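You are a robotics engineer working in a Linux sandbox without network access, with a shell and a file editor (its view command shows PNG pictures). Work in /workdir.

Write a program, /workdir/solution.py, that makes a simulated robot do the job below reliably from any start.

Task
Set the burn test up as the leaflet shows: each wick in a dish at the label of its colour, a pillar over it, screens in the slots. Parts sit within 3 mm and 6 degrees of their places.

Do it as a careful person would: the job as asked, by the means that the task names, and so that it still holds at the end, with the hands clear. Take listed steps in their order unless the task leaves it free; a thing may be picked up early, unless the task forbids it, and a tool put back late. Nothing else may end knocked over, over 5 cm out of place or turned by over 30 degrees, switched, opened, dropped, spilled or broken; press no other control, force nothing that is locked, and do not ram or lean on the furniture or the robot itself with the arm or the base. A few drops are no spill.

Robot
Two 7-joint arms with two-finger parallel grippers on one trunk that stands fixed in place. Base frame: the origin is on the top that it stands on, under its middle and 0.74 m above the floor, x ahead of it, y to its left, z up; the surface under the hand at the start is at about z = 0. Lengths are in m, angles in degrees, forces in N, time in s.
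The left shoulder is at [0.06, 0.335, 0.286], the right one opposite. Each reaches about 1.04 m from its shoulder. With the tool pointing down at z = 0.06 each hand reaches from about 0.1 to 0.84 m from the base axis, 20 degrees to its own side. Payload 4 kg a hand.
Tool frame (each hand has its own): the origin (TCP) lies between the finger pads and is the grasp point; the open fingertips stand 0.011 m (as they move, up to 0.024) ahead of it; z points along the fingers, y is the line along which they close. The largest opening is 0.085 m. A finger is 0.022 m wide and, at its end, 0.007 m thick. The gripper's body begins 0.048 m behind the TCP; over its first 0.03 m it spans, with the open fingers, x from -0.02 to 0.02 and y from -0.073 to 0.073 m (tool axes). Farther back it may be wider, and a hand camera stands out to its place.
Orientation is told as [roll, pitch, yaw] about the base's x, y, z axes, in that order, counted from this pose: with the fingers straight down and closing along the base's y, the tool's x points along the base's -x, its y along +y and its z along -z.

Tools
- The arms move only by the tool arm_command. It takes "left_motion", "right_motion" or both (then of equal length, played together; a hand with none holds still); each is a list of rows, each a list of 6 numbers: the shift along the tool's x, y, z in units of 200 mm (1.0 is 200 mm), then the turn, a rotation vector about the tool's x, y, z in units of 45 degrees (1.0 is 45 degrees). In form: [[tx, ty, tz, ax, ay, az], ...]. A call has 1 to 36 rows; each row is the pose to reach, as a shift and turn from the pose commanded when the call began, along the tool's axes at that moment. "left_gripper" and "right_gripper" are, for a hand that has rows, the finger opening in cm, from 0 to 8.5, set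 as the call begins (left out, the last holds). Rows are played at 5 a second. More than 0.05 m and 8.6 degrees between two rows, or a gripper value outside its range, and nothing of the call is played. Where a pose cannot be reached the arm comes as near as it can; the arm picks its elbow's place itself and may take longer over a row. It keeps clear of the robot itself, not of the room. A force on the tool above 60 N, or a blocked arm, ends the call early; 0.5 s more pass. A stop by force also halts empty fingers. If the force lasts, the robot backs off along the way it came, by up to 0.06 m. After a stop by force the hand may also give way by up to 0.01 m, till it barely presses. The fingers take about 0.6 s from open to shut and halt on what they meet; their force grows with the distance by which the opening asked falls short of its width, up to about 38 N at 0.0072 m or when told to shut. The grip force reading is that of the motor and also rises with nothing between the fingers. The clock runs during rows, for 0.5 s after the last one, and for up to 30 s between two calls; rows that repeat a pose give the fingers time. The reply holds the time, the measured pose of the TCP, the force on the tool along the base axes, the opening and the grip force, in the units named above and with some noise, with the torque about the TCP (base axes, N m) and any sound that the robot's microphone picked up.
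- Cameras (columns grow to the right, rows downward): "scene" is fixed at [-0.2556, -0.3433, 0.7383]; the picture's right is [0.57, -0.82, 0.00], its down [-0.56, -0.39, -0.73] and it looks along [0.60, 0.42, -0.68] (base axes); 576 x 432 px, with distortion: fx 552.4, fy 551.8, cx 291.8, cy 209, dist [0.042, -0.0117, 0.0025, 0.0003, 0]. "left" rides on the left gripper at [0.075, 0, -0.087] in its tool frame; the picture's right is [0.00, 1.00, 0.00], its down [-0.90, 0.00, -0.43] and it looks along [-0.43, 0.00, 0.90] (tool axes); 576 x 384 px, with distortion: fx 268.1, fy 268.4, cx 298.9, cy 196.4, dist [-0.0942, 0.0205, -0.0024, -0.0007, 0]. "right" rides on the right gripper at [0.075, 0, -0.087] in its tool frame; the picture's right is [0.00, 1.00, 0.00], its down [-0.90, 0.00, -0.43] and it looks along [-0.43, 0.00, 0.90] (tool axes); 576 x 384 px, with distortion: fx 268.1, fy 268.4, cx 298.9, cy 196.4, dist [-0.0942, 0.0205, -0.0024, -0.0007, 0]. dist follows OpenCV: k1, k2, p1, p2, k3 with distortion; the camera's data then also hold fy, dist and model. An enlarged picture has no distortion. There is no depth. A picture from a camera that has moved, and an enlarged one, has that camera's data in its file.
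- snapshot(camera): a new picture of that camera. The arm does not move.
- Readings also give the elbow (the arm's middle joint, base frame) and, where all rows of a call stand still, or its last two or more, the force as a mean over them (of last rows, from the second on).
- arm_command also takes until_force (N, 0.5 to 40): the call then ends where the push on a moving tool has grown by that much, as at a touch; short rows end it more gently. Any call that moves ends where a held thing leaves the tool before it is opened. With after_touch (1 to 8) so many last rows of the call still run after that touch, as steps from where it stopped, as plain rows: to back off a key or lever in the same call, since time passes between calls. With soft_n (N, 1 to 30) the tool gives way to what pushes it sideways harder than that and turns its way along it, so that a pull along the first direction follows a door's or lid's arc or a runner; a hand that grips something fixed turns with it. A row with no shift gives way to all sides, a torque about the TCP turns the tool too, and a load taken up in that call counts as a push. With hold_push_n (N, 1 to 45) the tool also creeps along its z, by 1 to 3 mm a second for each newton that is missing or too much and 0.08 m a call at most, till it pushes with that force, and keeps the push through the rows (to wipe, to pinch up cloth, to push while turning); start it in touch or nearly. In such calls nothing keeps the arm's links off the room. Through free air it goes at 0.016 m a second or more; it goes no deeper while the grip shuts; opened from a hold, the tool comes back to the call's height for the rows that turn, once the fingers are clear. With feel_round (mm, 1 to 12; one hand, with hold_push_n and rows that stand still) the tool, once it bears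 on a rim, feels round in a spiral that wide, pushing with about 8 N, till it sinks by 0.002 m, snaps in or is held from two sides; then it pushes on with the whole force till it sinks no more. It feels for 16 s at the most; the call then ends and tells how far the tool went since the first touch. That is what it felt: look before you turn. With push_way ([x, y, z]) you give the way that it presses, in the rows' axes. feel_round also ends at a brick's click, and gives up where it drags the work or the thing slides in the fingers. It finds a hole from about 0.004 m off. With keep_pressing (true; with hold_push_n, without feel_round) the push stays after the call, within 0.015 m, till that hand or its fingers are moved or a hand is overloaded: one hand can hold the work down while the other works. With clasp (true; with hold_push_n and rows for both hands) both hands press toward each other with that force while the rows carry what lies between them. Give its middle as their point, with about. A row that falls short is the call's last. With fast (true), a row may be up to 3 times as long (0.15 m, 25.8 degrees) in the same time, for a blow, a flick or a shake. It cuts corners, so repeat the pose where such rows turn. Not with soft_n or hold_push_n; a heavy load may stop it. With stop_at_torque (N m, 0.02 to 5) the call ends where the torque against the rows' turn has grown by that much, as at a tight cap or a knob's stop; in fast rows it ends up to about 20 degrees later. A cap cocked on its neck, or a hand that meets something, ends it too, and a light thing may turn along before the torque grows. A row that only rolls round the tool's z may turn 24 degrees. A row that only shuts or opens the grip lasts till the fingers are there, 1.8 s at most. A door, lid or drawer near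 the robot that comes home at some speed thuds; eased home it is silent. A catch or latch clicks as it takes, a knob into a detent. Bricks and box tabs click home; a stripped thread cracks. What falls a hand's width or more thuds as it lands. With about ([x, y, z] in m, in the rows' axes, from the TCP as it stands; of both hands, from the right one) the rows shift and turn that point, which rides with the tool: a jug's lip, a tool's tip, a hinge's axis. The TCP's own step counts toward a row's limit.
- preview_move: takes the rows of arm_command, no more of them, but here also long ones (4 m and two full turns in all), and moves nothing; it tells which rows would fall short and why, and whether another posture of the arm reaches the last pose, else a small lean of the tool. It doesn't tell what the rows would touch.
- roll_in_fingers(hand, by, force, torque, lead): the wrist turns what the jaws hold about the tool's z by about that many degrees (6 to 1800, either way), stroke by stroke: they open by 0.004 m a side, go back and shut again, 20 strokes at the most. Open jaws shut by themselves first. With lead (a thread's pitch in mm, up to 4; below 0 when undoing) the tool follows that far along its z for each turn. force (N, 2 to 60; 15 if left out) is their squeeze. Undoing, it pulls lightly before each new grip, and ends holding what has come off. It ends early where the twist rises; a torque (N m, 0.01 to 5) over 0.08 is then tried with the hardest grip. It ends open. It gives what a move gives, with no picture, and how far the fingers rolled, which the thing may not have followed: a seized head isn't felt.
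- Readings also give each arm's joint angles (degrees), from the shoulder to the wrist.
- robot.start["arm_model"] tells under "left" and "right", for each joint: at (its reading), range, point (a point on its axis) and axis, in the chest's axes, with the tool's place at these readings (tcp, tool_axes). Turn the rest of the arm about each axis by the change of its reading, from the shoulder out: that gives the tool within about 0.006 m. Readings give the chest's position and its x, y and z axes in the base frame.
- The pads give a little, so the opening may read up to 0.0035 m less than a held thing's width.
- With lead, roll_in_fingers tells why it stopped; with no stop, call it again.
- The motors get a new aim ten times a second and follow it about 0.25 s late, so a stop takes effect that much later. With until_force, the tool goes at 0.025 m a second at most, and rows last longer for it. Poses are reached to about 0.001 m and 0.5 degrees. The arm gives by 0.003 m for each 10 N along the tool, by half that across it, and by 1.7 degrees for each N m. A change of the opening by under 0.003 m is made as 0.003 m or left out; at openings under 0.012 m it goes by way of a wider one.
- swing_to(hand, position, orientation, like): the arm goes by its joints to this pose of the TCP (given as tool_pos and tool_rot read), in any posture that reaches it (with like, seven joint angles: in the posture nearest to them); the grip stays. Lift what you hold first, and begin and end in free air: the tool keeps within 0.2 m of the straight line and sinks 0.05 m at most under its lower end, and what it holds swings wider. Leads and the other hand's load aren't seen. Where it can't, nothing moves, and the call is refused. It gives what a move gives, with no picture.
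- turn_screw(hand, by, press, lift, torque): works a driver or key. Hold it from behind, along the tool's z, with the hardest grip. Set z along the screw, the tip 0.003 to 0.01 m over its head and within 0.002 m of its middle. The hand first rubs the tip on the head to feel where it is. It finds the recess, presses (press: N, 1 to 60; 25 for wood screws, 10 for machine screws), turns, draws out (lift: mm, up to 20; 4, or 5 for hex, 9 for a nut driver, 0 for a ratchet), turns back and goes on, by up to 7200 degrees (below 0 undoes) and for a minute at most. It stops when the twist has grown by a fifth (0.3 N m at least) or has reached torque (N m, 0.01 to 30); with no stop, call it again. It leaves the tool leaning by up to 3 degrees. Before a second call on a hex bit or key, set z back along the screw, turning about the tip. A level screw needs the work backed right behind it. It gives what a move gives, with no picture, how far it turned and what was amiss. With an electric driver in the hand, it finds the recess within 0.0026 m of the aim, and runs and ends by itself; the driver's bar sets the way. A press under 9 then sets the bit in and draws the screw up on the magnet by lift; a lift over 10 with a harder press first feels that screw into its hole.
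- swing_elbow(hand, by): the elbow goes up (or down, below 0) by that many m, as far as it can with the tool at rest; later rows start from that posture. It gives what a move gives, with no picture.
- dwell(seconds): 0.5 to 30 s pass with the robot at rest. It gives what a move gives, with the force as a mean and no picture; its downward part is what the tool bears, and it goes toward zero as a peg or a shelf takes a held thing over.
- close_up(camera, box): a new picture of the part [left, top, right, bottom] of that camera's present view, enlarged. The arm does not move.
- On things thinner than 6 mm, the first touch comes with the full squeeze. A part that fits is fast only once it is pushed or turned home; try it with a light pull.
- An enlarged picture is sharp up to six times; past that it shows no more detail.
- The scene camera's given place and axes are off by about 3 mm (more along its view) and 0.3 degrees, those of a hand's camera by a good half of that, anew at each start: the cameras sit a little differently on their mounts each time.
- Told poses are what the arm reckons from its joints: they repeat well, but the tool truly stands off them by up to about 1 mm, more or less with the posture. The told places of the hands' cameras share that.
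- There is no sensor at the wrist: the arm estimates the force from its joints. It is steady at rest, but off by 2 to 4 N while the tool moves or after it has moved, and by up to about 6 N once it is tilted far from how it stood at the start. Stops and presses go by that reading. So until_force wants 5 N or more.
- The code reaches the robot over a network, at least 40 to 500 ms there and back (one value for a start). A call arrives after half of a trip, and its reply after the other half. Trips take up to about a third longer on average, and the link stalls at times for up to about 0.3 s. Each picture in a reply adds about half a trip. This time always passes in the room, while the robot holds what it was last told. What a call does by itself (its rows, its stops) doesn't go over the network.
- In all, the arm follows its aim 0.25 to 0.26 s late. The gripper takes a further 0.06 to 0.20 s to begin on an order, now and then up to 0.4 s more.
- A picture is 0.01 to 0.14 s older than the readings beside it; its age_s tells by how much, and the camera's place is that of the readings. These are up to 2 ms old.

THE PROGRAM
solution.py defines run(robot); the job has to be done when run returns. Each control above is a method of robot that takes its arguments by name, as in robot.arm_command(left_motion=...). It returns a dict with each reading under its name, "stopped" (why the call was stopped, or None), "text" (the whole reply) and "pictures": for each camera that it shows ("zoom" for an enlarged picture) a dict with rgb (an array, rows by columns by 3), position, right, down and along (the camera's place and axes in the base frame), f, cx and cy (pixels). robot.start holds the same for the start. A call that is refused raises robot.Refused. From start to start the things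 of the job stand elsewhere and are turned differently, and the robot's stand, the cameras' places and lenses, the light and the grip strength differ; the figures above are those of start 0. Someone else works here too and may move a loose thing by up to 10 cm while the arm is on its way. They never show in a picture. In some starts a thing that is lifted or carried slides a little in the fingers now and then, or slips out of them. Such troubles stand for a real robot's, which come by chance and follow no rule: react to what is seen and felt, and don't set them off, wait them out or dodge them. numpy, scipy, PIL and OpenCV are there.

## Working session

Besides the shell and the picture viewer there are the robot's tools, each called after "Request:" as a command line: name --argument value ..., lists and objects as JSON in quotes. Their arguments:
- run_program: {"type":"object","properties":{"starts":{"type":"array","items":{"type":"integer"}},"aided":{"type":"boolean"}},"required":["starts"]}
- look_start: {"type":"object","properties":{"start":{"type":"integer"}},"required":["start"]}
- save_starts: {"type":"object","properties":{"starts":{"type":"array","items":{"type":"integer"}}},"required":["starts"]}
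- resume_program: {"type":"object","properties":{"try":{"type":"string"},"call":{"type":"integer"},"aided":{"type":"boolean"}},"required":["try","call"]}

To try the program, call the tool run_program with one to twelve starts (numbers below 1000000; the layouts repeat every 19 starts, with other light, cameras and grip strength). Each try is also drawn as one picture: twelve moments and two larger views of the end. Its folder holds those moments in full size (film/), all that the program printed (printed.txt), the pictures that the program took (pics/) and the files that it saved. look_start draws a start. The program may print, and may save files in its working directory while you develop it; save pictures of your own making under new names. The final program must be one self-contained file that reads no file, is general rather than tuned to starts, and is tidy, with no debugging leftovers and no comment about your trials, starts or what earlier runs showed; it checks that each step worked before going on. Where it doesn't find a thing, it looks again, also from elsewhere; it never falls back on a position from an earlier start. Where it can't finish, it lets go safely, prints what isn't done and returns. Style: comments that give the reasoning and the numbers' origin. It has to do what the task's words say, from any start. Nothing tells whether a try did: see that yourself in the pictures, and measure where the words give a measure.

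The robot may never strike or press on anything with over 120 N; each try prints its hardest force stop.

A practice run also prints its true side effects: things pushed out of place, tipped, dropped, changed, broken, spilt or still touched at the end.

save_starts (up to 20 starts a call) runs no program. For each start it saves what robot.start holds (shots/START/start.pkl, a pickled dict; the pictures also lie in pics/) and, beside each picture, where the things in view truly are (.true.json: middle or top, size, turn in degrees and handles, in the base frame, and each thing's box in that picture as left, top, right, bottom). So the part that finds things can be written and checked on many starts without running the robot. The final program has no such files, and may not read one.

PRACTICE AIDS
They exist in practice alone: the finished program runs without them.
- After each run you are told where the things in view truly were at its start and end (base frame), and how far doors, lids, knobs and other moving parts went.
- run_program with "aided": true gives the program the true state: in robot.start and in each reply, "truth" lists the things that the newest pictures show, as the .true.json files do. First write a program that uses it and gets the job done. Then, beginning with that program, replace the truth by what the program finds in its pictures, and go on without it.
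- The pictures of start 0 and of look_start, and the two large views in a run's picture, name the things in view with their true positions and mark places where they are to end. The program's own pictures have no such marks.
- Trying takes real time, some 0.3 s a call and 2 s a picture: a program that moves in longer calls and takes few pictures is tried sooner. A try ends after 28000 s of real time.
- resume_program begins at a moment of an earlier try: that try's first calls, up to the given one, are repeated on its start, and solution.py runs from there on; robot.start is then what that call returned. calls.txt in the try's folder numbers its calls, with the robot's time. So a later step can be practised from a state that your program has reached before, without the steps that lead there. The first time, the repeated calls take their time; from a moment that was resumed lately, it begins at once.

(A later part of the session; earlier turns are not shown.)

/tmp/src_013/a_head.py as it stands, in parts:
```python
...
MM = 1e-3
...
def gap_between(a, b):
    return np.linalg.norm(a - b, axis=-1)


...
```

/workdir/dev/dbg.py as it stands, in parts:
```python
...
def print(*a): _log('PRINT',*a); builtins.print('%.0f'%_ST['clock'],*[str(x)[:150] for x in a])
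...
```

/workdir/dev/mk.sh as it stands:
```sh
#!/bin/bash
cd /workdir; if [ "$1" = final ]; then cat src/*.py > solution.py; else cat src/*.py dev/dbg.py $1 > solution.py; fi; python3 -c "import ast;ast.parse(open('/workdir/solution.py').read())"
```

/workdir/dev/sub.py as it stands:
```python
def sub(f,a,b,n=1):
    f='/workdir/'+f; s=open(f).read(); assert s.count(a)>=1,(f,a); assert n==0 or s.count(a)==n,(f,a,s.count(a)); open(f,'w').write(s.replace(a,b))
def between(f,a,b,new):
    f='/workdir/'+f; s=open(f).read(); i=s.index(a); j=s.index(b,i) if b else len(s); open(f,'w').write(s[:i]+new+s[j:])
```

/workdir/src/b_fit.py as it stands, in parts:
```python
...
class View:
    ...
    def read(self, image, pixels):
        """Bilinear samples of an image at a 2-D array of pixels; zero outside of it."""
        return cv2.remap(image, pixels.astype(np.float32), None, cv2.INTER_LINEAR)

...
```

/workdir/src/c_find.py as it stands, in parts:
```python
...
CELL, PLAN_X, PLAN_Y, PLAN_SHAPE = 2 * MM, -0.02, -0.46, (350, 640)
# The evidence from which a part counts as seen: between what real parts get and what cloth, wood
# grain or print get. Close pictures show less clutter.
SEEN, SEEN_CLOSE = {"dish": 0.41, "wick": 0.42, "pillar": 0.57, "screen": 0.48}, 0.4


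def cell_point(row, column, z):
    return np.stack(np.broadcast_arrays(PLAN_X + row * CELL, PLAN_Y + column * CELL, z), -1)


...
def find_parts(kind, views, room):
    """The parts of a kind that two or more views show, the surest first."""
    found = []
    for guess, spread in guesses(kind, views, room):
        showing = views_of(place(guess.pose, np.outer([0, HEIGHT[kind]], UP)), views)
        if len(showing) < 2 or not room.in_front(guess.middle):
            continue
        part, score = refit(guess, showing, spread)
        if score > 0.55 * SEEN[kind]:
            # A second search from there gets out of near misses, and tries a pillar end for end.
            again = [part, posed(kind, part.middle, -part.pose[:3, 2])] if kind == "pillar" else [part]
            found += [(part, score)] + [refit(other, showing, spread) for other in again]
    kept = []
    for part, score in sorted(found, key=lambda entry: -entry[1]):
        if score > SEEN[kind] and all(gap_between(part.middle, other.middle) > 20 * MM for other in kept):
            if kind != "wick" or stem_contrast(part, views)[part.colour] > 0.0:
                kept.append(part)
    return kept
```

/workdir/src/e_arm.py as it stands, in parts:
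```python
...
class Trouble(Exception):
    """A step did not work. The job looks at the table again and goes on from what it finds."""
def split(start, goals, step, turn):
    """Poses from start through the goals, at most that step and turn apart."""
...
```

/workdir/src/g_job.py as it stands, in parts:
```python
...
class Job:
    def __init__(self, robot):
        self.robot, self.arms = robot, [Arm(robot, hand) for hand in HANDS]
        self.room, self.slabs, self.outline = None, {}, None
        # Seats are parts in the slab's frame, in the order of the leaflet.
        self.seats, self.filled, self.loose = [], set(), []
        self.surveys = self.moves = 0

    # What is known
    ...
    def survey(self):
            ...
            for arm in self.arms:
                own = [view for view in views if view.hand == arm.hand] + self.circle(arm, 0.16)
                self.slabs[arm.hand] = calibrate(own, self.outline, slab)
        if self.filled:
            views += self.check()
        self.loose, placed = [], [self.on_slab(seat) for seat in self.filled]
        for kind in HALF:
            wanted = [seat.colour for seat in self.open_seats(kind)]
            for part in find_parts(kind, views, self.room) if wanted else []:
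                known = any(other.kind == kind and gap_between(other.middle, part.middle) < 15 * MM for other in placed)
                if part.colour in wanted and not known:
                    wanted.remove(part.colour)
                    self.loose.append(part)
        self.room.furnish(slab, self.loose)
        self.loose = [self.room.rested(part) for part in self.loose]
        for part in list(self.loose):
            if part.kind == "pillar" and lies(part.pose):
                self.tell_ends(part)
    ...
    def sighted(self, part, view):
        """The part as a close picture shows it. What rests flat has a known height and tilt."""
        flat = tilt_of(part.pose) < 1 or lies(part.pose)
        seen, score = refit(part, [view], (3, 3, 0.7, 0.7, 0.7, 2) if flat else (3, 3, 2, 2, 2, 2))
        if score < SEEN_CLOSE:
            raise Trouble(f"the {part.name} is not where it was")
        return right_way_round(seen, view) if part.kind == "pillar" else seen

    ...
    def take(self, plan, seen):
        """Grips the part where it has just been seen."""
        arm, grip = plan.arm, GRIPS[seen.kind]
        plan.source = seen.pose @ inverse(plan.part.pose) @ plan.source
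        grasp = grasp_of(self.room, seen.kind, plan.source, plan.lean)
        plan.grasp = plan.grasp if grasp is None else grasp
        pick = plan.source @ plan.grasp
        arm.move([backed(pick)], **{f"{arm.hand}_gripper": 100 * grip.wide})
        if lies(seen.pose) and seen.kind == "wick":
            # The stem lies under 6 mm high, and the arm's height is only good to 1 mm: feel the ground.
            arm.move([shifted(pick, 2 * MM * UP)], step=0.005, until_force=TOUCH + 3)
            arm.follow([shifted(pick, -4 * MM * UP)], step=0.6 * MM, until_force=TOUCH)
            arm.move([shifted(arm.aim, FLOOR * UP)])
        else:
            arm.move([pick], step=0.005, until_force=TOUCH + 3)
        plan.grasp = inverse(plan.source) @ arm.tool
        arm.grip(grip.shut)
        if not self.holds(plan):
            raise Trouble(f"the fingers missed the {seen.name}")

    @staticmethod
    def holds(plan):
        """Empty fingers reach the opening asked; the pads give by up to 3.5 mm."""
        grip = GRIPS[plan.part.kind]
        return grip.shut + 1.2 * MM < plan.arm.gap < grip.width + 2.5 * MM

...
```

```bash
cd /workdir; python3 - <<'E'
exec(open('dev/sub.py').read())
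f='src/c_find.py'
sub(f,'[part.colour] > 0.0:','[part.colour] > 0.05:')
between(f,'# The evidence from which','def cell_point','''# The evidence from which a part counts as seen: between what real parts get and what cloth, wood
# grain or print get. A close picture of a free part shows more; fingers or its seat hide some of it.
SEEN, SEEN_FREE, SEEN_PARTLY = {"dish": 0.41, "wick": 0.45, "pillar": 0.57, "screen": 0.48}, 0.48, 0.4


''')
f='src/g_job.py'
sub(f,'''        if score < SEEN_CLOSE:
            raise Trouble(f"the {part.name} is not where it was")''','''        if score < SEEN_FREE:
            self.misses.append(part.middle)
            raise Trouble(f"the {part.name} is not where it was")''')
sub(f,'SEEN_CLOSE','SEEN_PARTLY',0)
sub(f,'''        if not self.holds(plan):
            raise Trouble(f"the fingers missed''','''        if not self.holds(plan):
            self.misses.append(seen.middle)
            raise Trouble(f"the fingers missed''')
sub(f,'''            for part in find_parts(kind, views, self.room) if wanted else []:
''','''            found = find_parts(kind, views, self.room) if wanted else []
            for part in sorted(found, key=lambda part: sum(gap_between(miss, part.middle) < 20 * MM for miss in self.misses)):
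''')
sub(f,'''        self.surveys = self.moves = 0
''','''        self.misses = []  # where a part was looked or reached for in vain
        self.surveys = self.moves = 0
''')
open('dev/rep.py','w').write('''import sys,re,glob
for d in sorted(glob.glob('/workdir/runs/%s_*'%sys.argv[1])):
    print('==',d.split('/')[-1])
    for l in open(d+'/log.txt'):
        m=re.search(r'fit v\\d+ (.*?) ([01]\\.\\d\\d) moved \\[(.*?)\\] ([\\d.]+)deg',l); lo=re.search(r'lower -> (\\S+)',l)
        big=m and (float(m[2])<0.55 or max(abs(float(x)) for x in m[3].split())>2.2 or float(m[4])>3)
        if big or (lo and float(lo[1])>1.5) or re.search('PRINT|STOPPED|REFUSED|TEXT|STATION|Error',l): print(l.rstrip()[:170])
''')
E
dev/mk.sh
```

```text
(no output)
```

Request:
run_program --starts '[19,20,21,22,23,24,25,27,28,29]' --aided true

```text
start 19: the program ran to its end; ended at 994 s after 542 calls; force stops 0; side effects: none; picture: runs/015_start19/film.png
truly, at the start (base frame, m): burn test slab middle [0.328, 0.17, 0.012], turned 177.0 degrees; drip dish middle [0.231, 0.321, 0.018], turned 84.0 degrees; red test wick middle [0.258, 0.494, 0.034], turned -123.0 degrees; test pillar middle [0.167, -0.122, 0.026], turned 101.0 degrees; drip dish middle [0.358, 0.323, 0.019], turned -77.0 degrees; green test wick middle [0.283, 0.426, 0.043], turned 118.0 degrees; test pillar middle [0.179, -0.195, 0.019], turned 84.0 degrees; drip dish middle [0.458, 0.316, 0.019], turned 89.0 degrees; blue test wick middle [0.378, 0.495, 0.008], turned 17.0 degrees; test pillar middle [0.318, -0.145, 0.035], turned -90.0 degrees; draught screen middle [0.384, -0.145, 0.057], turned -90.0 degrees; draught screen middle [0.449, -0.145, 0.057], turned -90.0 degrees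; burn test leaflet middle [0.62, 0.099, 0.133], turned -92.0 degrees; green t-shirt middle [0.344, -0.393, 0.036], its own corners (two of the hem, then the upper outer ends) [[0.264, -0.39, 0.003], [0.34, -0.371, 0.002], [0.362, -0.493, 0.001], [0.285, -0.322, 0.003]], the middle of its top edge [0.438, -0.446, 0.002], 18% lying open; dish board middle [0.349, 0.362, 0.005], turned -77.0 degrees; screen board middle [0.35, -0.145, 0.014], turned -90.0 degrees
truly, at the end (base frame, m): burn test slab middle [0.328, 0.17, 0.012], turned 177.0 degrees; drip dish middle [0.227, 0.168, 0.025], turned 173.0 degrees; red test wick middle [0.428, 0.156, 0.053], turned -174.0 degrees; test pillar middle [0.428, 0.156, 0.048], turned 168.0 degrees; drip dish middle [0.327, 0.162, 0.025], turned -80.0 degrees; green test wick middle [0.328, 0.162, 0.053], turned 53.0 degrees; test pillar middle [0.227, 0.167, 0.048], turned -7.0 degrees; drip dish middle [0.427, 0.157, 0.025], turned 71.0 degrees; blue test wick middle [0.227, 0.167, 0.053], turned -80.0 degrees; test pillar middle [0.327, 0.162, 0.048], turned -90.0 degrees; draught screen middle [0.377, 0.164, 0.057], turned -93.0 degrees; draught screen middle [0.277, 0.169, 0.057], turned -93.0 degrees; green t-shirt middle [0.344, -0.393, 0.036], its own corners (two of the hem, then the upper outer ends) [[0.264, -0.39, 0.003], [0.34, -0.371, 0.002], [0.362, -0.493, 0.001], [0.285, -0.322, 0.003]], the middle of its top edge [0.438, -0.446, 0.002], 18% lying open; dish board middle [0.349, 0.362, 0.005], turned -77.0 degrees; burn test leaflet middle [0.62, 0.099, 0.133], turned -92.0 degrees; screen board middle [0.349, -0.145, 0.014], turned -90.0 degrees
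259 Trouble: the blue wick is not at its place
583 Trouble: the pillar does not go in
994 The burn test is set up.

start 20: the program ran to its end; ended at 1010 s after 524 calls; force stops 0; side effects: none; picture: runs/015_start20/film.png
truly, at the start (base frame, m): burn test slab middle [0.327, 0.213, 0.012], turned -4.0 degrees; drip dish middle [0.213, 0.436, 0.018], turned -26.0 degrees; red test wick middle [0.242, 0.553, 0.043], turned 35.0 degrees; test pillar middle [0.106, -0.014, 0.026], turned 132.0 degrees; drip dish middle [0.352, 0.46, 0.019], turned -166.0 degrees; green test wick middle [0.289, 0.51, 0.043], turned -72.0 degrees; test pillar middle [0.182, -0.108, 0.019], turned -92.0 degrees; drip dish middle [0.42, 0.408, 0.019], turned -99.0 degrees; blue test wick middle [0.508, 0.455, 0.005], turned -71.0 degrees; test pillar middle [0.317, -0.045, 0.035], turned -91.0 degrees; draught screen middle [0.382, -0.046, 0.057], turned -91.0 degrees; draught screen middle [0.447, -0.047, 0.057], turned -91.0 degrees; screen board middle [0.349, -0.046, 0.014], turned -91.0 degrees; burn test leaflet middle [0.617, 0.109, 0.133], turned -91.0 degrees; green t-shirt middle [0.344, -0.293, 0.036], its own corners (two of the hem, then the upper outer ends) [[0.264, -0.29, 0.003], [0.339, -0.271, 0.002], [0.362, -0.393, 0.001], [0.284, -0.222, 0.003]], the middle of its top edge [0.437, -0.347, 0.002], 18% lying open; dish board middle [0.342, 0.461, 0.005], turned -99.0 degrees
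truly, at the end (base frame, m): burn test slab middle [0.327, 0.214, 0.012], turned -4.0 degrees; drip dish middle [0.228, 0.228, 0.025], turned -19.0 degrees; red test wick middle [0.229, 0.228, 0.053], turned -55.0 degrees; test pillar middle [0.329, 0.222, 0.048], turned 128.0 degrees; drip dish middle [0.328, 0.222, 0.025], turned 147.0 degrees; green test wick middle [0.329, 0.222, 0.053], turned -134.0 degrees; test pillar middle [0.229, 0.228, 0.048], turned 166.0 degrees; drip dish middle [0.428, 0.215, 0.025], turned -132.0 degrees; blue test wick middle [0.428, 0.215, 0.053], turned 118.0 degrees; test pillar middle [0.429, 0.216, 0.048], turned -79.0 degrees; draught screen middle [0.378, 0.215, 0.057], turned -93.0 degrees; draught screen middle [0.28, 0.221, 0.056], turned -94.0 degrees; green t-shirt middle [0.344, -0.293, 0.036], its own corners (two of the hem, then the upper outer ends) [[0.264, -0.29, 0.003], [0.339, -0.271, 0.002], [0.362, -0.393, 0.001], [0.284, -0.222, 0.003]], the middle of its top edge [0.437, -0.347, 0.002], 18% lying open; burn test leaflet middle [0.617, 0.109, 0.133], turned -91.0 degrees; dish board middle [0.342, 0.461, 0.005], turned -99.0 degrees; screen board middle [0.348, -0.046, 0.014], turned -91.0 degrees
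233 Trouble: the fingers missed the blue wick
932 Trouble: there is no free way to move a pillar
989 A green wick is no longer at its place.
1010 Not done: green wick, pillar, screen

start 21: the program ran to its end; ended at 1088 s after 597 calls; force stops 0; side effects: none; picture: runs/015_start21/film.png
truly, at the start (base frame, m): burn test slab middle [0.235, 0.026, 0.012], turned -10.0 degrees; drip dish middle [0.254, 0.324, 0.019], turned 130.0 degrees; red test wick middle [0.243, 0.442, 0.005], turned 31.0 degrees; test pillar middle [0.137, -0.151, 0.026], turned 150.0 degrees; drip dish middle [0.316, 0.235, 0.019], turned -93.0 degrees; green test wick middle [0.361, 0.406, 0.034], turned -166.0 degrees; test pillar middle [0.256, -0.242, 0.035], turned -90.0 degrees; drip dish middle [0.464, 0.253, 0.019], turned 97.0 degrees; blue test wick middle [0.457, 0.384, 0.043], turned 102.0 degrees; test pillar middle [0.314, -0.197, 0.035], turned -90.0 degrees; draught screen middle [0.38, -0.197, 0.057], turned -90.0 degrees; draught screen middle [0.445, -0.197, 0.057], turned -90.0 degrees; screen board middle [0.346, -0.197, 0.014], turned -90.0 degrees; green t-shirt middle [0.344, -0.443, 0.036], its own corners (two of the hem, then the upper outer ends) [[0.264, -0.44, 0.003], [0.339, -0.421, 0.002], [0.362, -0.543, 0.001], [0.284, -0.372, 0.003]], the middle of its top edge [0.437, -0.497, 0.002], 18% lying open; burn test leaflet middle [0.627, 0.051, 0.133], turned -90.0 degrees; dish board middle [0.344, 0.315, 0.005], turned -88.0 degrees
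truly, at the end (base frame, m): burn test slab middle [0.235, 0.026, 0.012], turned -10.0 degrees; drip dish middle [0.138, 0.051, 0.025], turned 121.0 degrees; red test wick middle [0.139, 0.051, 0.053], turned 103.0 degrees; test pillar middle [0.336, 0.015, 0.048], turned 170.0 degrees; drip dish middle [0.237, 0.033, 0.025], turned -87.0 degrees; green test wick middle [0.237, 0.033, 0.053], turned 124.0 degrees; test pillar middle [0.139, 0.05, 0.048], turned -55.0 degrees; drip dish middle [0.335, 0.016, 0.025], turned 48.0 degrees; blue test wick middle [0.336, 0.016, 0.053], turned 16.0 degrees; test pillar middle [0.238, 0.034, 0.048], turned -40.0 degrees; draught screen middle [0.184, 0.038, 0.056], turned -100.0 degrees; draught screen middle [0.283, 0.021, 0.056], turned -100.0 degrees; yellow tea towel middle [0.332, 0.593, 0.021], its own corners [[0.427, 0.674, 0.001], [0.379, 0.586, 0.001], [0.384, 0.502, 0.001], [0.159, 0.649, 0.001]], 24% lying open; screen board middle [0.345, -0.197, 0.014], turned -90.0 degrees; burn test leaflet middle [0.627, 0.051, 0.133], turned -90.0 degrees; dish board middle [0.344, 0.315, 0.005], turned -88.0 degrees
180 Trouble: the right arm was stopped: stopped in row 4 (right hand): the held thing left the tool; the commanded pose is now the measured one
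341 Trouble: the left arm was stopped: stopped in row 5 (left hand): the held thing left the tool; the commanded pose is now the measured one
480 Trouble: the left arm was stopped: stopped in row 25 (left hand): the held thing left the tool; the commanded pose is now the measured one
964 Trouble: the screen is not where it was
1088 Not done: screen, screen

start 22: the program ran to its end; ended at 1006 s after 509 calls; force stops 0; side effects: none; picture: runs/015_start22/film.png
truly, at the start (base frame, m): burn test slab middle [0.331, 0.073, 0.012], turned -20.0 degrees; drip dish middle [0.22, 0.278, 0.016], turned -114.0 degrees; red test wick middle [0.218, 0.427, 0.034], turned -144.0 degrees; test pillar middle [0.251, -0.095, 0.035], turned -94.0 degrees; drip dish middle [0.363, 0.34, 0.019], turned 72.0 degrees; green test wick middle [0.308, 0.406, 0.043], turned 41.0 degrees; test pillar middle [0.273, -0.216, 0.035], turned -171.0 degrees; drip dish middle [0.482, 0.337, 0.016], turned -120.0 degrees; blue test wick middle [0.515, 0.409, 0.005], turned 118.0 degrees; test pillar middle [0.305, -0.144, 0.035], turned -94.0 degrees; draught screen middle [0.371, -0.149, 0.057], turned -94.0 degrees; draught screen middle [0.436, -0.153, 0.057], turned -94.0 degrees; burn test leaflet middle [0.629, 0.003, 0.133], turned -90.0 degrees; green t-shirt middle [0.344, -0.393, 0.036], its own corners (two of the hem, then the upper outer ends) [[0.264, -0.39, 0.003], [0.34, -0.371, 0.002], [0.362, -0.493, 0.001], [0.285, -0.322, 0.003]], the middle of its top edge [0.438, -0.446, 0.002], 18% lying open; screen board middle [0.337, -0.146, 0.014], turned -94.0 degrees; dish board middle [0.351, 0.369, 0.005], turned -91.0 degrees
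truly, at the end (base frame, m): burn test slab middle [0.331, 0.073, 0.012], turned -20.0 degrees; drip dish middle [0.333, 0.08, 0.025], turned -116.0 degrees; red test wick middle [0.24, 0.114, 0.053], turned 138.0 degrees; test pillar middle [0.334, 0.08, 0.048], turned -69.0 degrees; drip dish middle [0.24, 0.114, 0.025], turned 125.0 degrees; green test wick middle [0.334, 0.08, 0.053], turned -16.0 degrees; test pillar middle [0.24, 0.114, 0.048], turned -56.0 degrees; drip dish middle [0.428, 0.046, 0.025], turned 146.0 degrees; blue test wick middle [0.428, 0.046, 0.053], turned 51.0 degrees; test pillar middle [0.427, 0.046, 0.048], turned -114.0 degrees; draught screen middle [0.286, 0.094, 0.057], turned -110.0 degrees; draught screen middle [0.379, 0.06, 0.057], turned -110.0 degrees; green t-shirt middle [0.344, -0.393, 0.036], its own corners (two of the hem, then the upper outer ends) [[0.264, -0.39, 0.003], [0.34, -0.371, 0.002], [0.362, -0.493, 0.001], [0.285, -0.322, 0.003]], the middle of its top edge [0.438, -0.446, 0.002], 18% lying open; burn test leaflet middle [0.629, 0.003, 0.133], turned -90.0 degrees; screen board middle [0.337, -0.146, 0.014], turned -94.0 degrees; dish board middle [0.351, 0.369, 0.005], turned -91.0 degrees
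208 Trouble: the blue wick is not where it was
348 Trouble: the blue wick is not where it was
459 Trouble: the fingers missed the blue wick
1006 The burn test is set up.

start 23: the program ran to its end; ended at 1105 s after 535 calls; force stops 0; side effects: none; picture: runs/015_start23/film.png
truly, at the start (base frame, m): burn test slab middle [0.247, 0.166, 0.012], turned -161.0 degrees; drip dish middle [0.125, 0.419, 0.017], turned -170.0 degrees; red test wick middle [0.134, 0.505, 0.034], turned 155.0 degrees; drip dish middle [0.213, 0.368, 0.019], turned 121.0 degrees; green test wick middle [0.196, 0.491, 0.043], turned -176.0 degrees; test pillar middle [0.16, -0.14, 0.035], turned -90.0 degrees; drip dish middle [0.359, 0.32, 0.017], turned -136.0 degrees; blue test wick middle [0.364, 0.542, 0.005], turned 28.0 degrees; test pillar middle [0.218, -0.095, 0.035], turned -90.0 degrees; draught screen middle [0.284, -0.095, 0.057], turned -90.0 degrees; draught screen middle [0.349, -0.095, 0.057], turned -90.0 degrees; burn test leaflet middle [0.522, 0.17, 0.133], turned -89.0 degrees; green t-shirt middle [0.244, -0.343, 0.036], its own corners (two of the hem, then the upper outer ends) [[0.164, -0.34, 0.003], [0.24, -0.321, 0.002], [0.262, -0.443, 0.001], [0.185, -0.272, 0.003]], the middle of its top edge [0.338, -0.396, 0.002], 18% lying open; screen board middle [0.25, -0.095, 0.014], turned -90.0 degrees; dish board middle [0.253, 0.412, 0.005], turned -91.0 degrees
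truly, at the end (base frame, m): burn test slab middle [0.247, 0.166, 0.012], turned -161.0 degrees; drip dish middle [0.345, 0.19, 0.025], turned 16.0 degrees; red test wick middle [0.345, 0.19, 0.053], turned 70.0 degrees; test pillar middle [0.25, 0.158, 0.048], turned 79.0 degrees; drip dish middle [0.25, 0.159, 0.025], turned -130.0 degrees; green test wick middle [0.25, 0.158, 0.053], turned 99.0 degrees; test pillar middle [0.345, 0.19, 0.048], turned -41.0 degrees; drip dish middle [0.155, 0.127, 0.025], turned -159.0 degrees; blue test wick middle [0.155, 0.127, 0.053], turned -162.0 degrees; test pillar middle [0.155, 0.127, 0.048], turned 2.0 degrees; draught screen middle [0.296, 0.179, 0.057], turned -72.0 degrees; draught screen middle [0.2, 0.147, 0.057], turned -71.0 degrees; green t-shirt middle [0.244, -0.343, 0.036], its own corners (two of the hem, then the upper outer ends) [[0.164, -0.34, 0.003], [0.24, -0.321, 0.002], [0.262, -0.443, 0.001], [0.185, -0.272, 0.003]], the middle of its top edge [0.338, -0.396, 0.002], 18% lying open; burn test leaflet middle [0.522, 0.17, 0.133], turned -89.0 degrees; dish board middle [0.253, 0.412, 0.005], turned -91.0 degrees; screen board middle [0.249, -0.095, 0.014], turned -90.0 degrees
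269 Trouble: the fingers missed the blue wick
387 Trouble: the left arm was stopped: stopped in row 27 (left hand): the held thing left the tool; the commanded pose is now the measured one
801 Trouble: the right arm was stopped: stopped in row 4 (right hand): the held thing left the tool; the commanded pose is now the measured one
1105 The burn test is set up.

start 24: the program ran to its end; ended at 889 s after 484 calls; force stops 0; side effects: none; picture: runs/015_start24/film.png
truly, at the start (base frame, m): burn test slab middle [0.309, 0.172, 0.012], turned -170.0 degrees; drip dish middle [0.224, 0.339, 0.019], turned 157.0 degrees; red test wick middle [0.237, 0.417, 0.043], turned -118.0 degrees; test pillar middle [0.24, -0.127, 0.035], turned -89.0 degrees; drip dish middle [0.367, 0.303, 0.019], turned 74.0 degrees; green test wick middle [0.4, 0.41, 0.043], turned -35.0 degrees; test pillar middle [0.275, -0.229, 0.035], turned -56.0 degrees; drip dish middle [0.449, 0.301, 0.019], turned -177.0 degrees; blue test wick middle [0.463, 0.386, 0.043], turned 16.0 degrees; test pillar middle [0.299, -0.17, 0.035], turned -89.0 degrees; draught screen middle [0.364, -0.169, 0.057], turned -89.0 degrees; draught screen middle [0.429, -0.167, 0.057], turned -89.0 degrees; burn test leaflet middle [0.631, 0.066, 0.133], turned -90.0 degrees; green t-shirt middle [0.344, -0.393, 0.036], its own corners (two of the hem, then the upper outer ends) [[0.264, -0.39, 0.003], [0.34, -0.371, 0.002], [0.362, -0.493, 0.001], [0.285, -0.322, 0.003]], the middle of its top edge [0.438, -0.446, 0.002], 18% lying open; screen board middle [0.331, -0.169, 0.014], turned -89.0 degrees; dish board middle [0.343, 0.364, 0.005], turned -95.0 degrees
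truly, at the end (base frame, m): burn test slab middle [0.309, 0.173, 0.012], turned -170.0 degrees; drip dish middle [0.212, 0.148, 0.025], turned 158.0 degrees; red test wick middle [0.41, 0.182, 0.053], turned -176.0 degrees; test pillar middle [0.41, 0.182, 0.048], turned -34.0 degrees; drip dish middle [0.311, 0.165, 0.025], turned 84.0 degrees; green test wick middle [0.311, 0.165, 0.053], turned -87.0 degrees; test pillar middle [0.212, 0.149, 0.048], turned -17.0 degrees; drip dish middle [0.409, 0.182, 0.025], turned 162.0 degrees; blue test wick middle [0.212, 0.148, 0.053], turned -50.0 degrees; test pillar middle [0.312, 0.165, 0.048], turned 24.0 degrees; draught screen middle [0.36, 0.177, 0.057], turned -81.0 degrees; draught screen middle [0.259, 0.16, 0.057], turned -80.0 degrees; dish board middle [0.343, 0.364, 0.005], turned -95.0 degrees; yellow tea towel middle [0.332, 0.643, 0.021], its own corners [[0.427, 0.724, 0.001], [0.379, 0.636, 0.001], [0.383, 0.552, 0.001], [0.159, 0.699, 0.001]], 24% lying open; burn test leaflet middle [0.631, 0.066, 0.133], turned -90.0 degrees
184 Trouble: the right arm was stopped: stopped in row 10 (right hand): the held thing left the tool; the commanded pose is now the measured one
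888 Not done: screen

start 25: the program ran to its end; ended at 888 s after 487 calls; force stops 0; side effects: none; picture: runs/015_start25/film.png
truly, at the start (base frame, m): burn test slab middle [0.333, 0.209, 0.012], turned -23.0 degrees; drip dish middle [0.25, 0.412, 0.019], turned -81.0 degrees; red test wick middle [0.256, 0.587, 0.006], turned -174.0 degrees; test pillar middle [0.241, -0.016, 0.035], turned -98.0 degrees; drip dish middle [0.327, 0.447, 0.019], turned 92.0 degrees; green test wick middle [0.363, 0.538, 0.043], turned -141.0 degrees; test pillar middle [0.267, -0.127, 0.035], turned -51.0 degrees; drip dish middle [0.468, 0.429, 0.016], turned -79.0 degrees; blue test wick middle [0.432, 0.545, 0.043], turned 125.0 degrees; test pillar middle [0.292, -0.068, 0.035], turned -98.0 degrees; draught screen middle [0.358, -0.076, 0.057], turned -98.0 degrees; draught screen middle [0.422, -0.085, 0.057], turned -98.0 degrees; burn test leaflet middle [0.622, 0.206, 0.133], turned -87.0 degrees; screen board middle [0.324, -0.072, 0.014], turned -98.0 degrees; green t-shirt middle [0.344, -0.293, 0.036], its own corners (two of the hem, then the upper outer ends) [[0.264, -0.29, 0.003], [0.339, -0.271, 0.002], [0.362, -0.393, 0.001], [0.284, -0.222, 0.003]], the middle of its top edge [0.437, -0.347, 0.002], 18% lying open; dish board middle [0.328, 0.464, 0.005], turned -81.0 degrees
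truly, at the end (base frame, m): burn test slab middle [0.333, 0.209, 0.012], turned -23.0 degrees; drip dish middle [0.245, 0.254, 0.025], turned -44.0 degrees; red test wick middle [0.245, 0.254, 0.053], turned -178.0 degrees; test pillar middle [0.43, 0.179, 0.048], turned -60.0 degrees; drip dish middle [0.337, 0.217, 0.025], turned 39.0 degrees; green test wick middle [0.337, 0.217, 0.053], turned 179.0 degrees; test pillar middle [0.337, 0.217, 0.048], turned 31.0 degrees; drip dish middle [0.429, 0.178, 0.025], turned -52.0 degrees; blue test wick middle [0.429, 0.178, 0.053], turned 74.0 degrees; test pillar middle [0.245, 0.255, 0.048], turned -45.0 degrees; draught screen middle [0.379, 0.194, 0.056], turned -113.0 degrees; draught screen middle [0.284, 0.228, 0.063], turned -112.0 degrees; dish board middle [0.328, 0.464, 0.005], turned -81.0 degrees; yellow tea towel middle [0.332, 0.743, 0.021], its own corners [[0.427, 0.824, 0.001], [0.379, 0.736, 0.001], [0.384, 0.652, 0.001], [0.159, 0.799, 0.001]], 24% lying open; burn test leaflet middle [0.622, 0.206, 0.133], turned -87.0 degrees; screen board middle [0.324, -0.072, 0.014], turned -97.0 degrees
227 Trouble: the red wick is not at its place
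348 Trouble: the right arm was stopped: stopped in row 4 (right hand): the held thing left the tool; the commanded pose is now the measured one
492 Trouble: the left arm was stopped: stopped in row 5 (left hand): the held thing left the tool; the commanded pose is now the measured one
744 Trouble: the right arm was stopped: stopped in row 5 (right hand): the held thing left the tool; the commanded pose is now the measured one
885 Trouble: the right arm was stopped: it fell short
888 Not done: screen

start 27: the program ran to its end; ended at 615 s after 321 calls; force stops 0; side effects: none; picture: runs/015_start27/film.png
truly, at the start (base frame, m): burn test slab middle [0.254, 0.167, 0.012], turned 179.0 degrees; drip dish middle [0.235, 0.31, 0.018], turned 43.0 degrees; red test wick middle [0.303, 0.379, 0.043], turned -99.0 degrees; test pillar middle [0.148, -0.098, 0.026], turned 26.0 degrees; drip dish middle [0.364, 0.349, 0.019], turned -89.0 degrees; green test wick middle [0.345, 0.413, 0.043], turned -59.0 degrees; test pillar middle [0.257, -0.19, 0.035], turned -90.0 degrees; drip dish middle [0.462, 0.27, 0.017], turned 84.0 degrees; blue test wick middle [0.459, 0.399, 0.043], turned -127.0 degrees; test pillar middle [0.316, -0.145, 0.035], turned -90.0 degrees; draught screen middle [0.381, -0.146, 0.057], turned -90.0 degrees; draught screen middle [0.446, -0.146, 0.057], turned -90.0 degrees; burn test leaflet middle [0.613, 0.082, 0.133], turned -90.0 degrees; screen board middle [0.348, -0.145, 0.014], turned -90.0 degrees; green t-shirt middle [0.344, -0.393, 0.036], its own corners (two of the hem, then the upper outer ends) [[0.264, -0.39, 0.003], [0.339, -0.371, 0.002], [0.362, -0.493, 0.001], [0.284, -0.322, 0.003]],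 the middle of its top edge [0.437, -0.447, 0.002], 18% lying open; dish board middle [0.364, 0.364, 0.005], turned -94.0 degrees
truly, at the end (base frame, m): burn test slab middle [0.254, 0.167, 0.012], turned 179.0 degrees; drip dish middle [0.154, 0.161, 0.025], turned 120.0 degrees; red test wick middle [0.355, 0.158, 0.053], turned -145.0 degrees; test pillar middle [0.355, 0.157, 0.048], turned 70.0 degrees; drip dish middle [0.254, 0.159, 0.025], turned -104.0 degrees; green test wick middle [0.255, 0.159, 0.053], turned -115.0 degrees; test pillar middle [0.154, 0.162, 0.048], turned -47.0 degrees; drip dish middle [0.354, 0.158, 0.025], turned 163.0 degrees; blue test wick middle [0.154, 0.161, 0.053], turned 154.0 degrees; test pillar middle [0.254, 0.159, 0.048], turned -46.0 degrees; draught screen middle [0.204, 0.164, 0.057], turned -91.0 degrees; draught screen middle [0.305, 0.162, 0.057], turned -91.0 degrees; green t-shirt middle [0.344, -0.393, 0.036], its own corners (two of the hem, then the upper outer ends) [[0.264, -0.39, 0.003], [0.339, -0.371, 0.002], [0.362, -0.493, 0.001], [0.284, -0.322, 0.003]], the middle of its top edge [0.437, -0.447, 0.002], 18% lying open; screen board middle [0.347, -0.145, 0.014], turned -90.0 degrees; dish board middle [0.364, 0.364, 0.005], turned -94.0 degrees; burn test leaflet middle [0.613, 0.082, 0.133], turned -90.0 degrees
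615 The burn test is set up.

start 28: the program ran to its end; ended at 1126 s after 567 calls; force stops 0; side effects: none; picture: runs/015_start28/film.png
truly, at the start (base frame, m): burn test slab middle [0.246, 0.188, 0.012], turned -179.0 degrees; drip dish middle [0.255, 0.357, 0.019], turned -69.0 degrees; red test wick middle [0.269, 0.487, 0.043], turned -31.0 degrees; test pillar middle [0.218, -0.118, 0.035], turned -119.0 degrees; drip dish middle [0.383, 0.346, 0.019], turned -79.0 degrees; green test wick middle [0.41, 0.463, 0.043], turned 105.0 degrees; test pillar middle [0.247, -0.186, 0.035], turned -83.0 degrees; drip dish middle [0.479, 0.377, 0.019], turned 36.0 degrees; blue test wick middle [0.445, 0.483, 0.043], turned 82.0 degrees; test pillar middle [0.299, -0.134, 0.035], turned -83.0 degrees; draught screen middle [0.364, -0.126, 0.057], turned -83.0 degrees; draught screen middle [0.428, -0.117, 0.057], turned -83.0 degrees; burn test leaflet middle [0.63, 0.16, 0.133], turned -90.0 degrees; green t-shirt middle [0.344, -0.343, 0.036], its own corners (two of the hem, then the upper outer ends) [[0.264, -0.34, 0.003], [0.34, -0.321, 0.002], [0.362, -0.443, 0.001], [0.285, -0.272, 0.003]], the middle of its top edge [0.438, -0.396, 0.002], 18% lying open; screen board middle [0.331, -0.13, 0.014], turned -83.0 degrees; dish board middle [0.369, 0.424, 0.005], turned -91.0 degrees
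truly, at the end (base frame, m): burn test slab middle [0.246, 0.188, 0.012], turned -179.0 degrees; drip dish middle [0.146, 0.177, 0.025], turned -23.0 degrees; red test wick middle [0.346, 0.181, 0.053], turned -95.0 degrees; test pillar middle [0.346, 0.181, 0.048], turned -73.0 degrees; drip dish middle [0.246, 0.179, 0.025], turned -60.0 degrees; green test wick middle [0.255, 0.184, 0.048], turned -97.0 degrees; test pillar middle [0.146, 0.178, 0.048], turned -36.0 degrees; drip dish middle [0.346, 0.181, 0.025], turned -7.0 degrees; blue test wick middle [0.146, 0.177, 0.053], turned 8.0 degrees; test pillar middle [0.254, 0.184, 0.048], turned 80.0 degrees; draught screen middle [0.296, 0.185, 0.057], turned -89.0 degrees; draught screen middle [0.195, 0.182, 0.057], turned -89.0 degrees; yellow tea towel middle [0.332, 0.693, 0.021], its own corners [[0.427, 0.774, 0.001], [0.379, 0.686, 0.001], [0.383, 0.602, 0.001], [0.159, 0.749, 0.001]], 24% lying open; green t-shirt middle [0.344, -0.343, 0.036], its own corners (two of the hem, then the upper outer ends) [[0.264, -0.34, 0.003], [0.34, -0.321, 0.002], [0.362, -0.443, 0.001], [0.285, -0.272, 0.003]], the middle of its top edge [0.438, -0.396, 0.002], 18% lying open; screen board middle [0.326, -0.131, 0.014], turned -82.0 degrees; matchbox middle [0.162, 0.818, 0.008], turned -87.0 degrees
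436 Trouble: the right arm was stopped: stopped in row 5 (right hand): the held thing left the tool; the commanded pose is now the measured one
525 Trouble: the right arm was stopped: stopped in row 5 (right hand): the held thing left the tool; the commanded pose is now the measured one
747 Trouble: the screen does not go in
1035 A pillar is no longer at its place.
1035 Trouble: a pillar is not in sight
1097 A green wick is no longer at its place.
1122 Trouble: the pillar is not where it was
1126 Not done: green wick, pillar

start 29: the program ran to its end; ended at 895 s after 443 calls; force stops 0; side effects: none; picture: runs/015_start29/film.png
truly, at the start (base frame, m): burn test slab middle [0.266, 0.184, 0.012], turned 20.0 degrees; drip dish middle [0.156, 0.375, 0.019], turned 134.0 degrees; red test wick middle [0.111, 0.483, 0.005], turned 54.0 degrees; drip dish middle [0.266, 0.418, 0.019], turned -7.0 degrees; green test wick middle [0.198, 0.506, 0.043], turned -94.0 degrees; test pillar middle [0.16, -0.14, 0.035], turned -90.0 degrees; drip dish middle [0.374, 0.405, 0.019], turned -121.0 degrees; blue test wick middle [0.36, 0.55, 0.005], turned 2.0 degrees; test pillar middle [0.218, -0.095, 0.035], turned -90.0 degrees; draught screen middle [0.284, -0.095, 0.057], turned -90.0 degrees; draught screen middle [0.349, -0.095, 0.057], turned -90.0 degrees; burn test leaflet middle [0.533, 0.131, 0.133], turned -90.0 degrees; screen board middle [0.25, -0.095, 0.014], turned -90.0 degrees; green t-shirt middle [0.244, -0.343, 0.036], its own corners (two of the hem, then the upper outer ends) [[0.164, -0.34, 0.003], [0.24, -0.321, 0.002], [0.262, -0.443, 0.001], [0.185, -0.272, 0.003]], the middle of its top edge [0.338, -0.396, 0.002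], 18% lying open; dish board middle [0.27, 0.431, 0.005], turned -96.0 degrees
truly, at the end (base frame, m): burn test slab middle [0.266, 0.184, 0.012], turned 20.0 degrees; drip dish middle [0.169, 0.157, 0.025], turned -177.0 degrees; red test wick middle [0.17, 0.157, 0.053], turned 105.0 degrees; test pillar middle [0.264, 0.19, 0.048], turned 112.0 degrees; drip dish middle [0.264, 0.191, 0.025], turned -47.0 degrees; green test wick middle [0.264, 0.191, 0.053], turned -180.0 degrees; test pillar middle [0.358, 0.225, 0.048], turned -39.0 degrees; drip dish middle [0.357, 0.226, 0.025], turned -160.0 degrees; blue test wick middle [0.357, 0.225, 0.053], turned 1.0 degrees; test pillar middle [0.17, 0.158, 0.048], turned -24.0 degrees; draught screen middle [0.311, 0.205, 0.057], turned -70.0 degrees; draught screen middle [0.217, 0.17, 0.057], turned -70.0 degrees; green t-shirt middle [0.244, -0.343, 0.036], its own corners (two of the hem, then the upper outer ends) [[0.164, -0.34, 0.003], [0.24, -0.321, 0.002], [0.262, -0.443, 0.001], [0.185, -0.272, 0.003]], the middle of its top edge [0.338, -0.396, 0.002], 18% lying open; burn test leaflet middle [0.533, 0.131, 0.133], turned -90.0 degrees; dish board middle [0.27, 0.431, 0.005], turned -96.0 degrees; screen board middle [0.249, -0.095, 0.014], turned -90.0 degrees
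148 Trouble: the right arm was stopped: stopped in row 12 (right hand): the held thing left the tool; the commanded pose is now the measured one
226 Trouble: the dish is not where it was
386 Trouble: the left arm was stopped: stopped in row 12 (left hand): the held thing left the tool; the commanded pose is now the measured one
554 Trouble: there is no free way to move a wick
895 The burn test is set up.
```

```bash
cd /workdir; ls; wc -l src/*.py
```

```text
dev
pics
runs
shots
solution.py
src
start0
view
  162 src/a_head.py
  287 src/b_fit.py
  221 src/c_find.py
  115 src/d_room.py
  161 src/e_arm.py
  297 src/f_plan.py
  329 src/g_job.py
 1572 total
```

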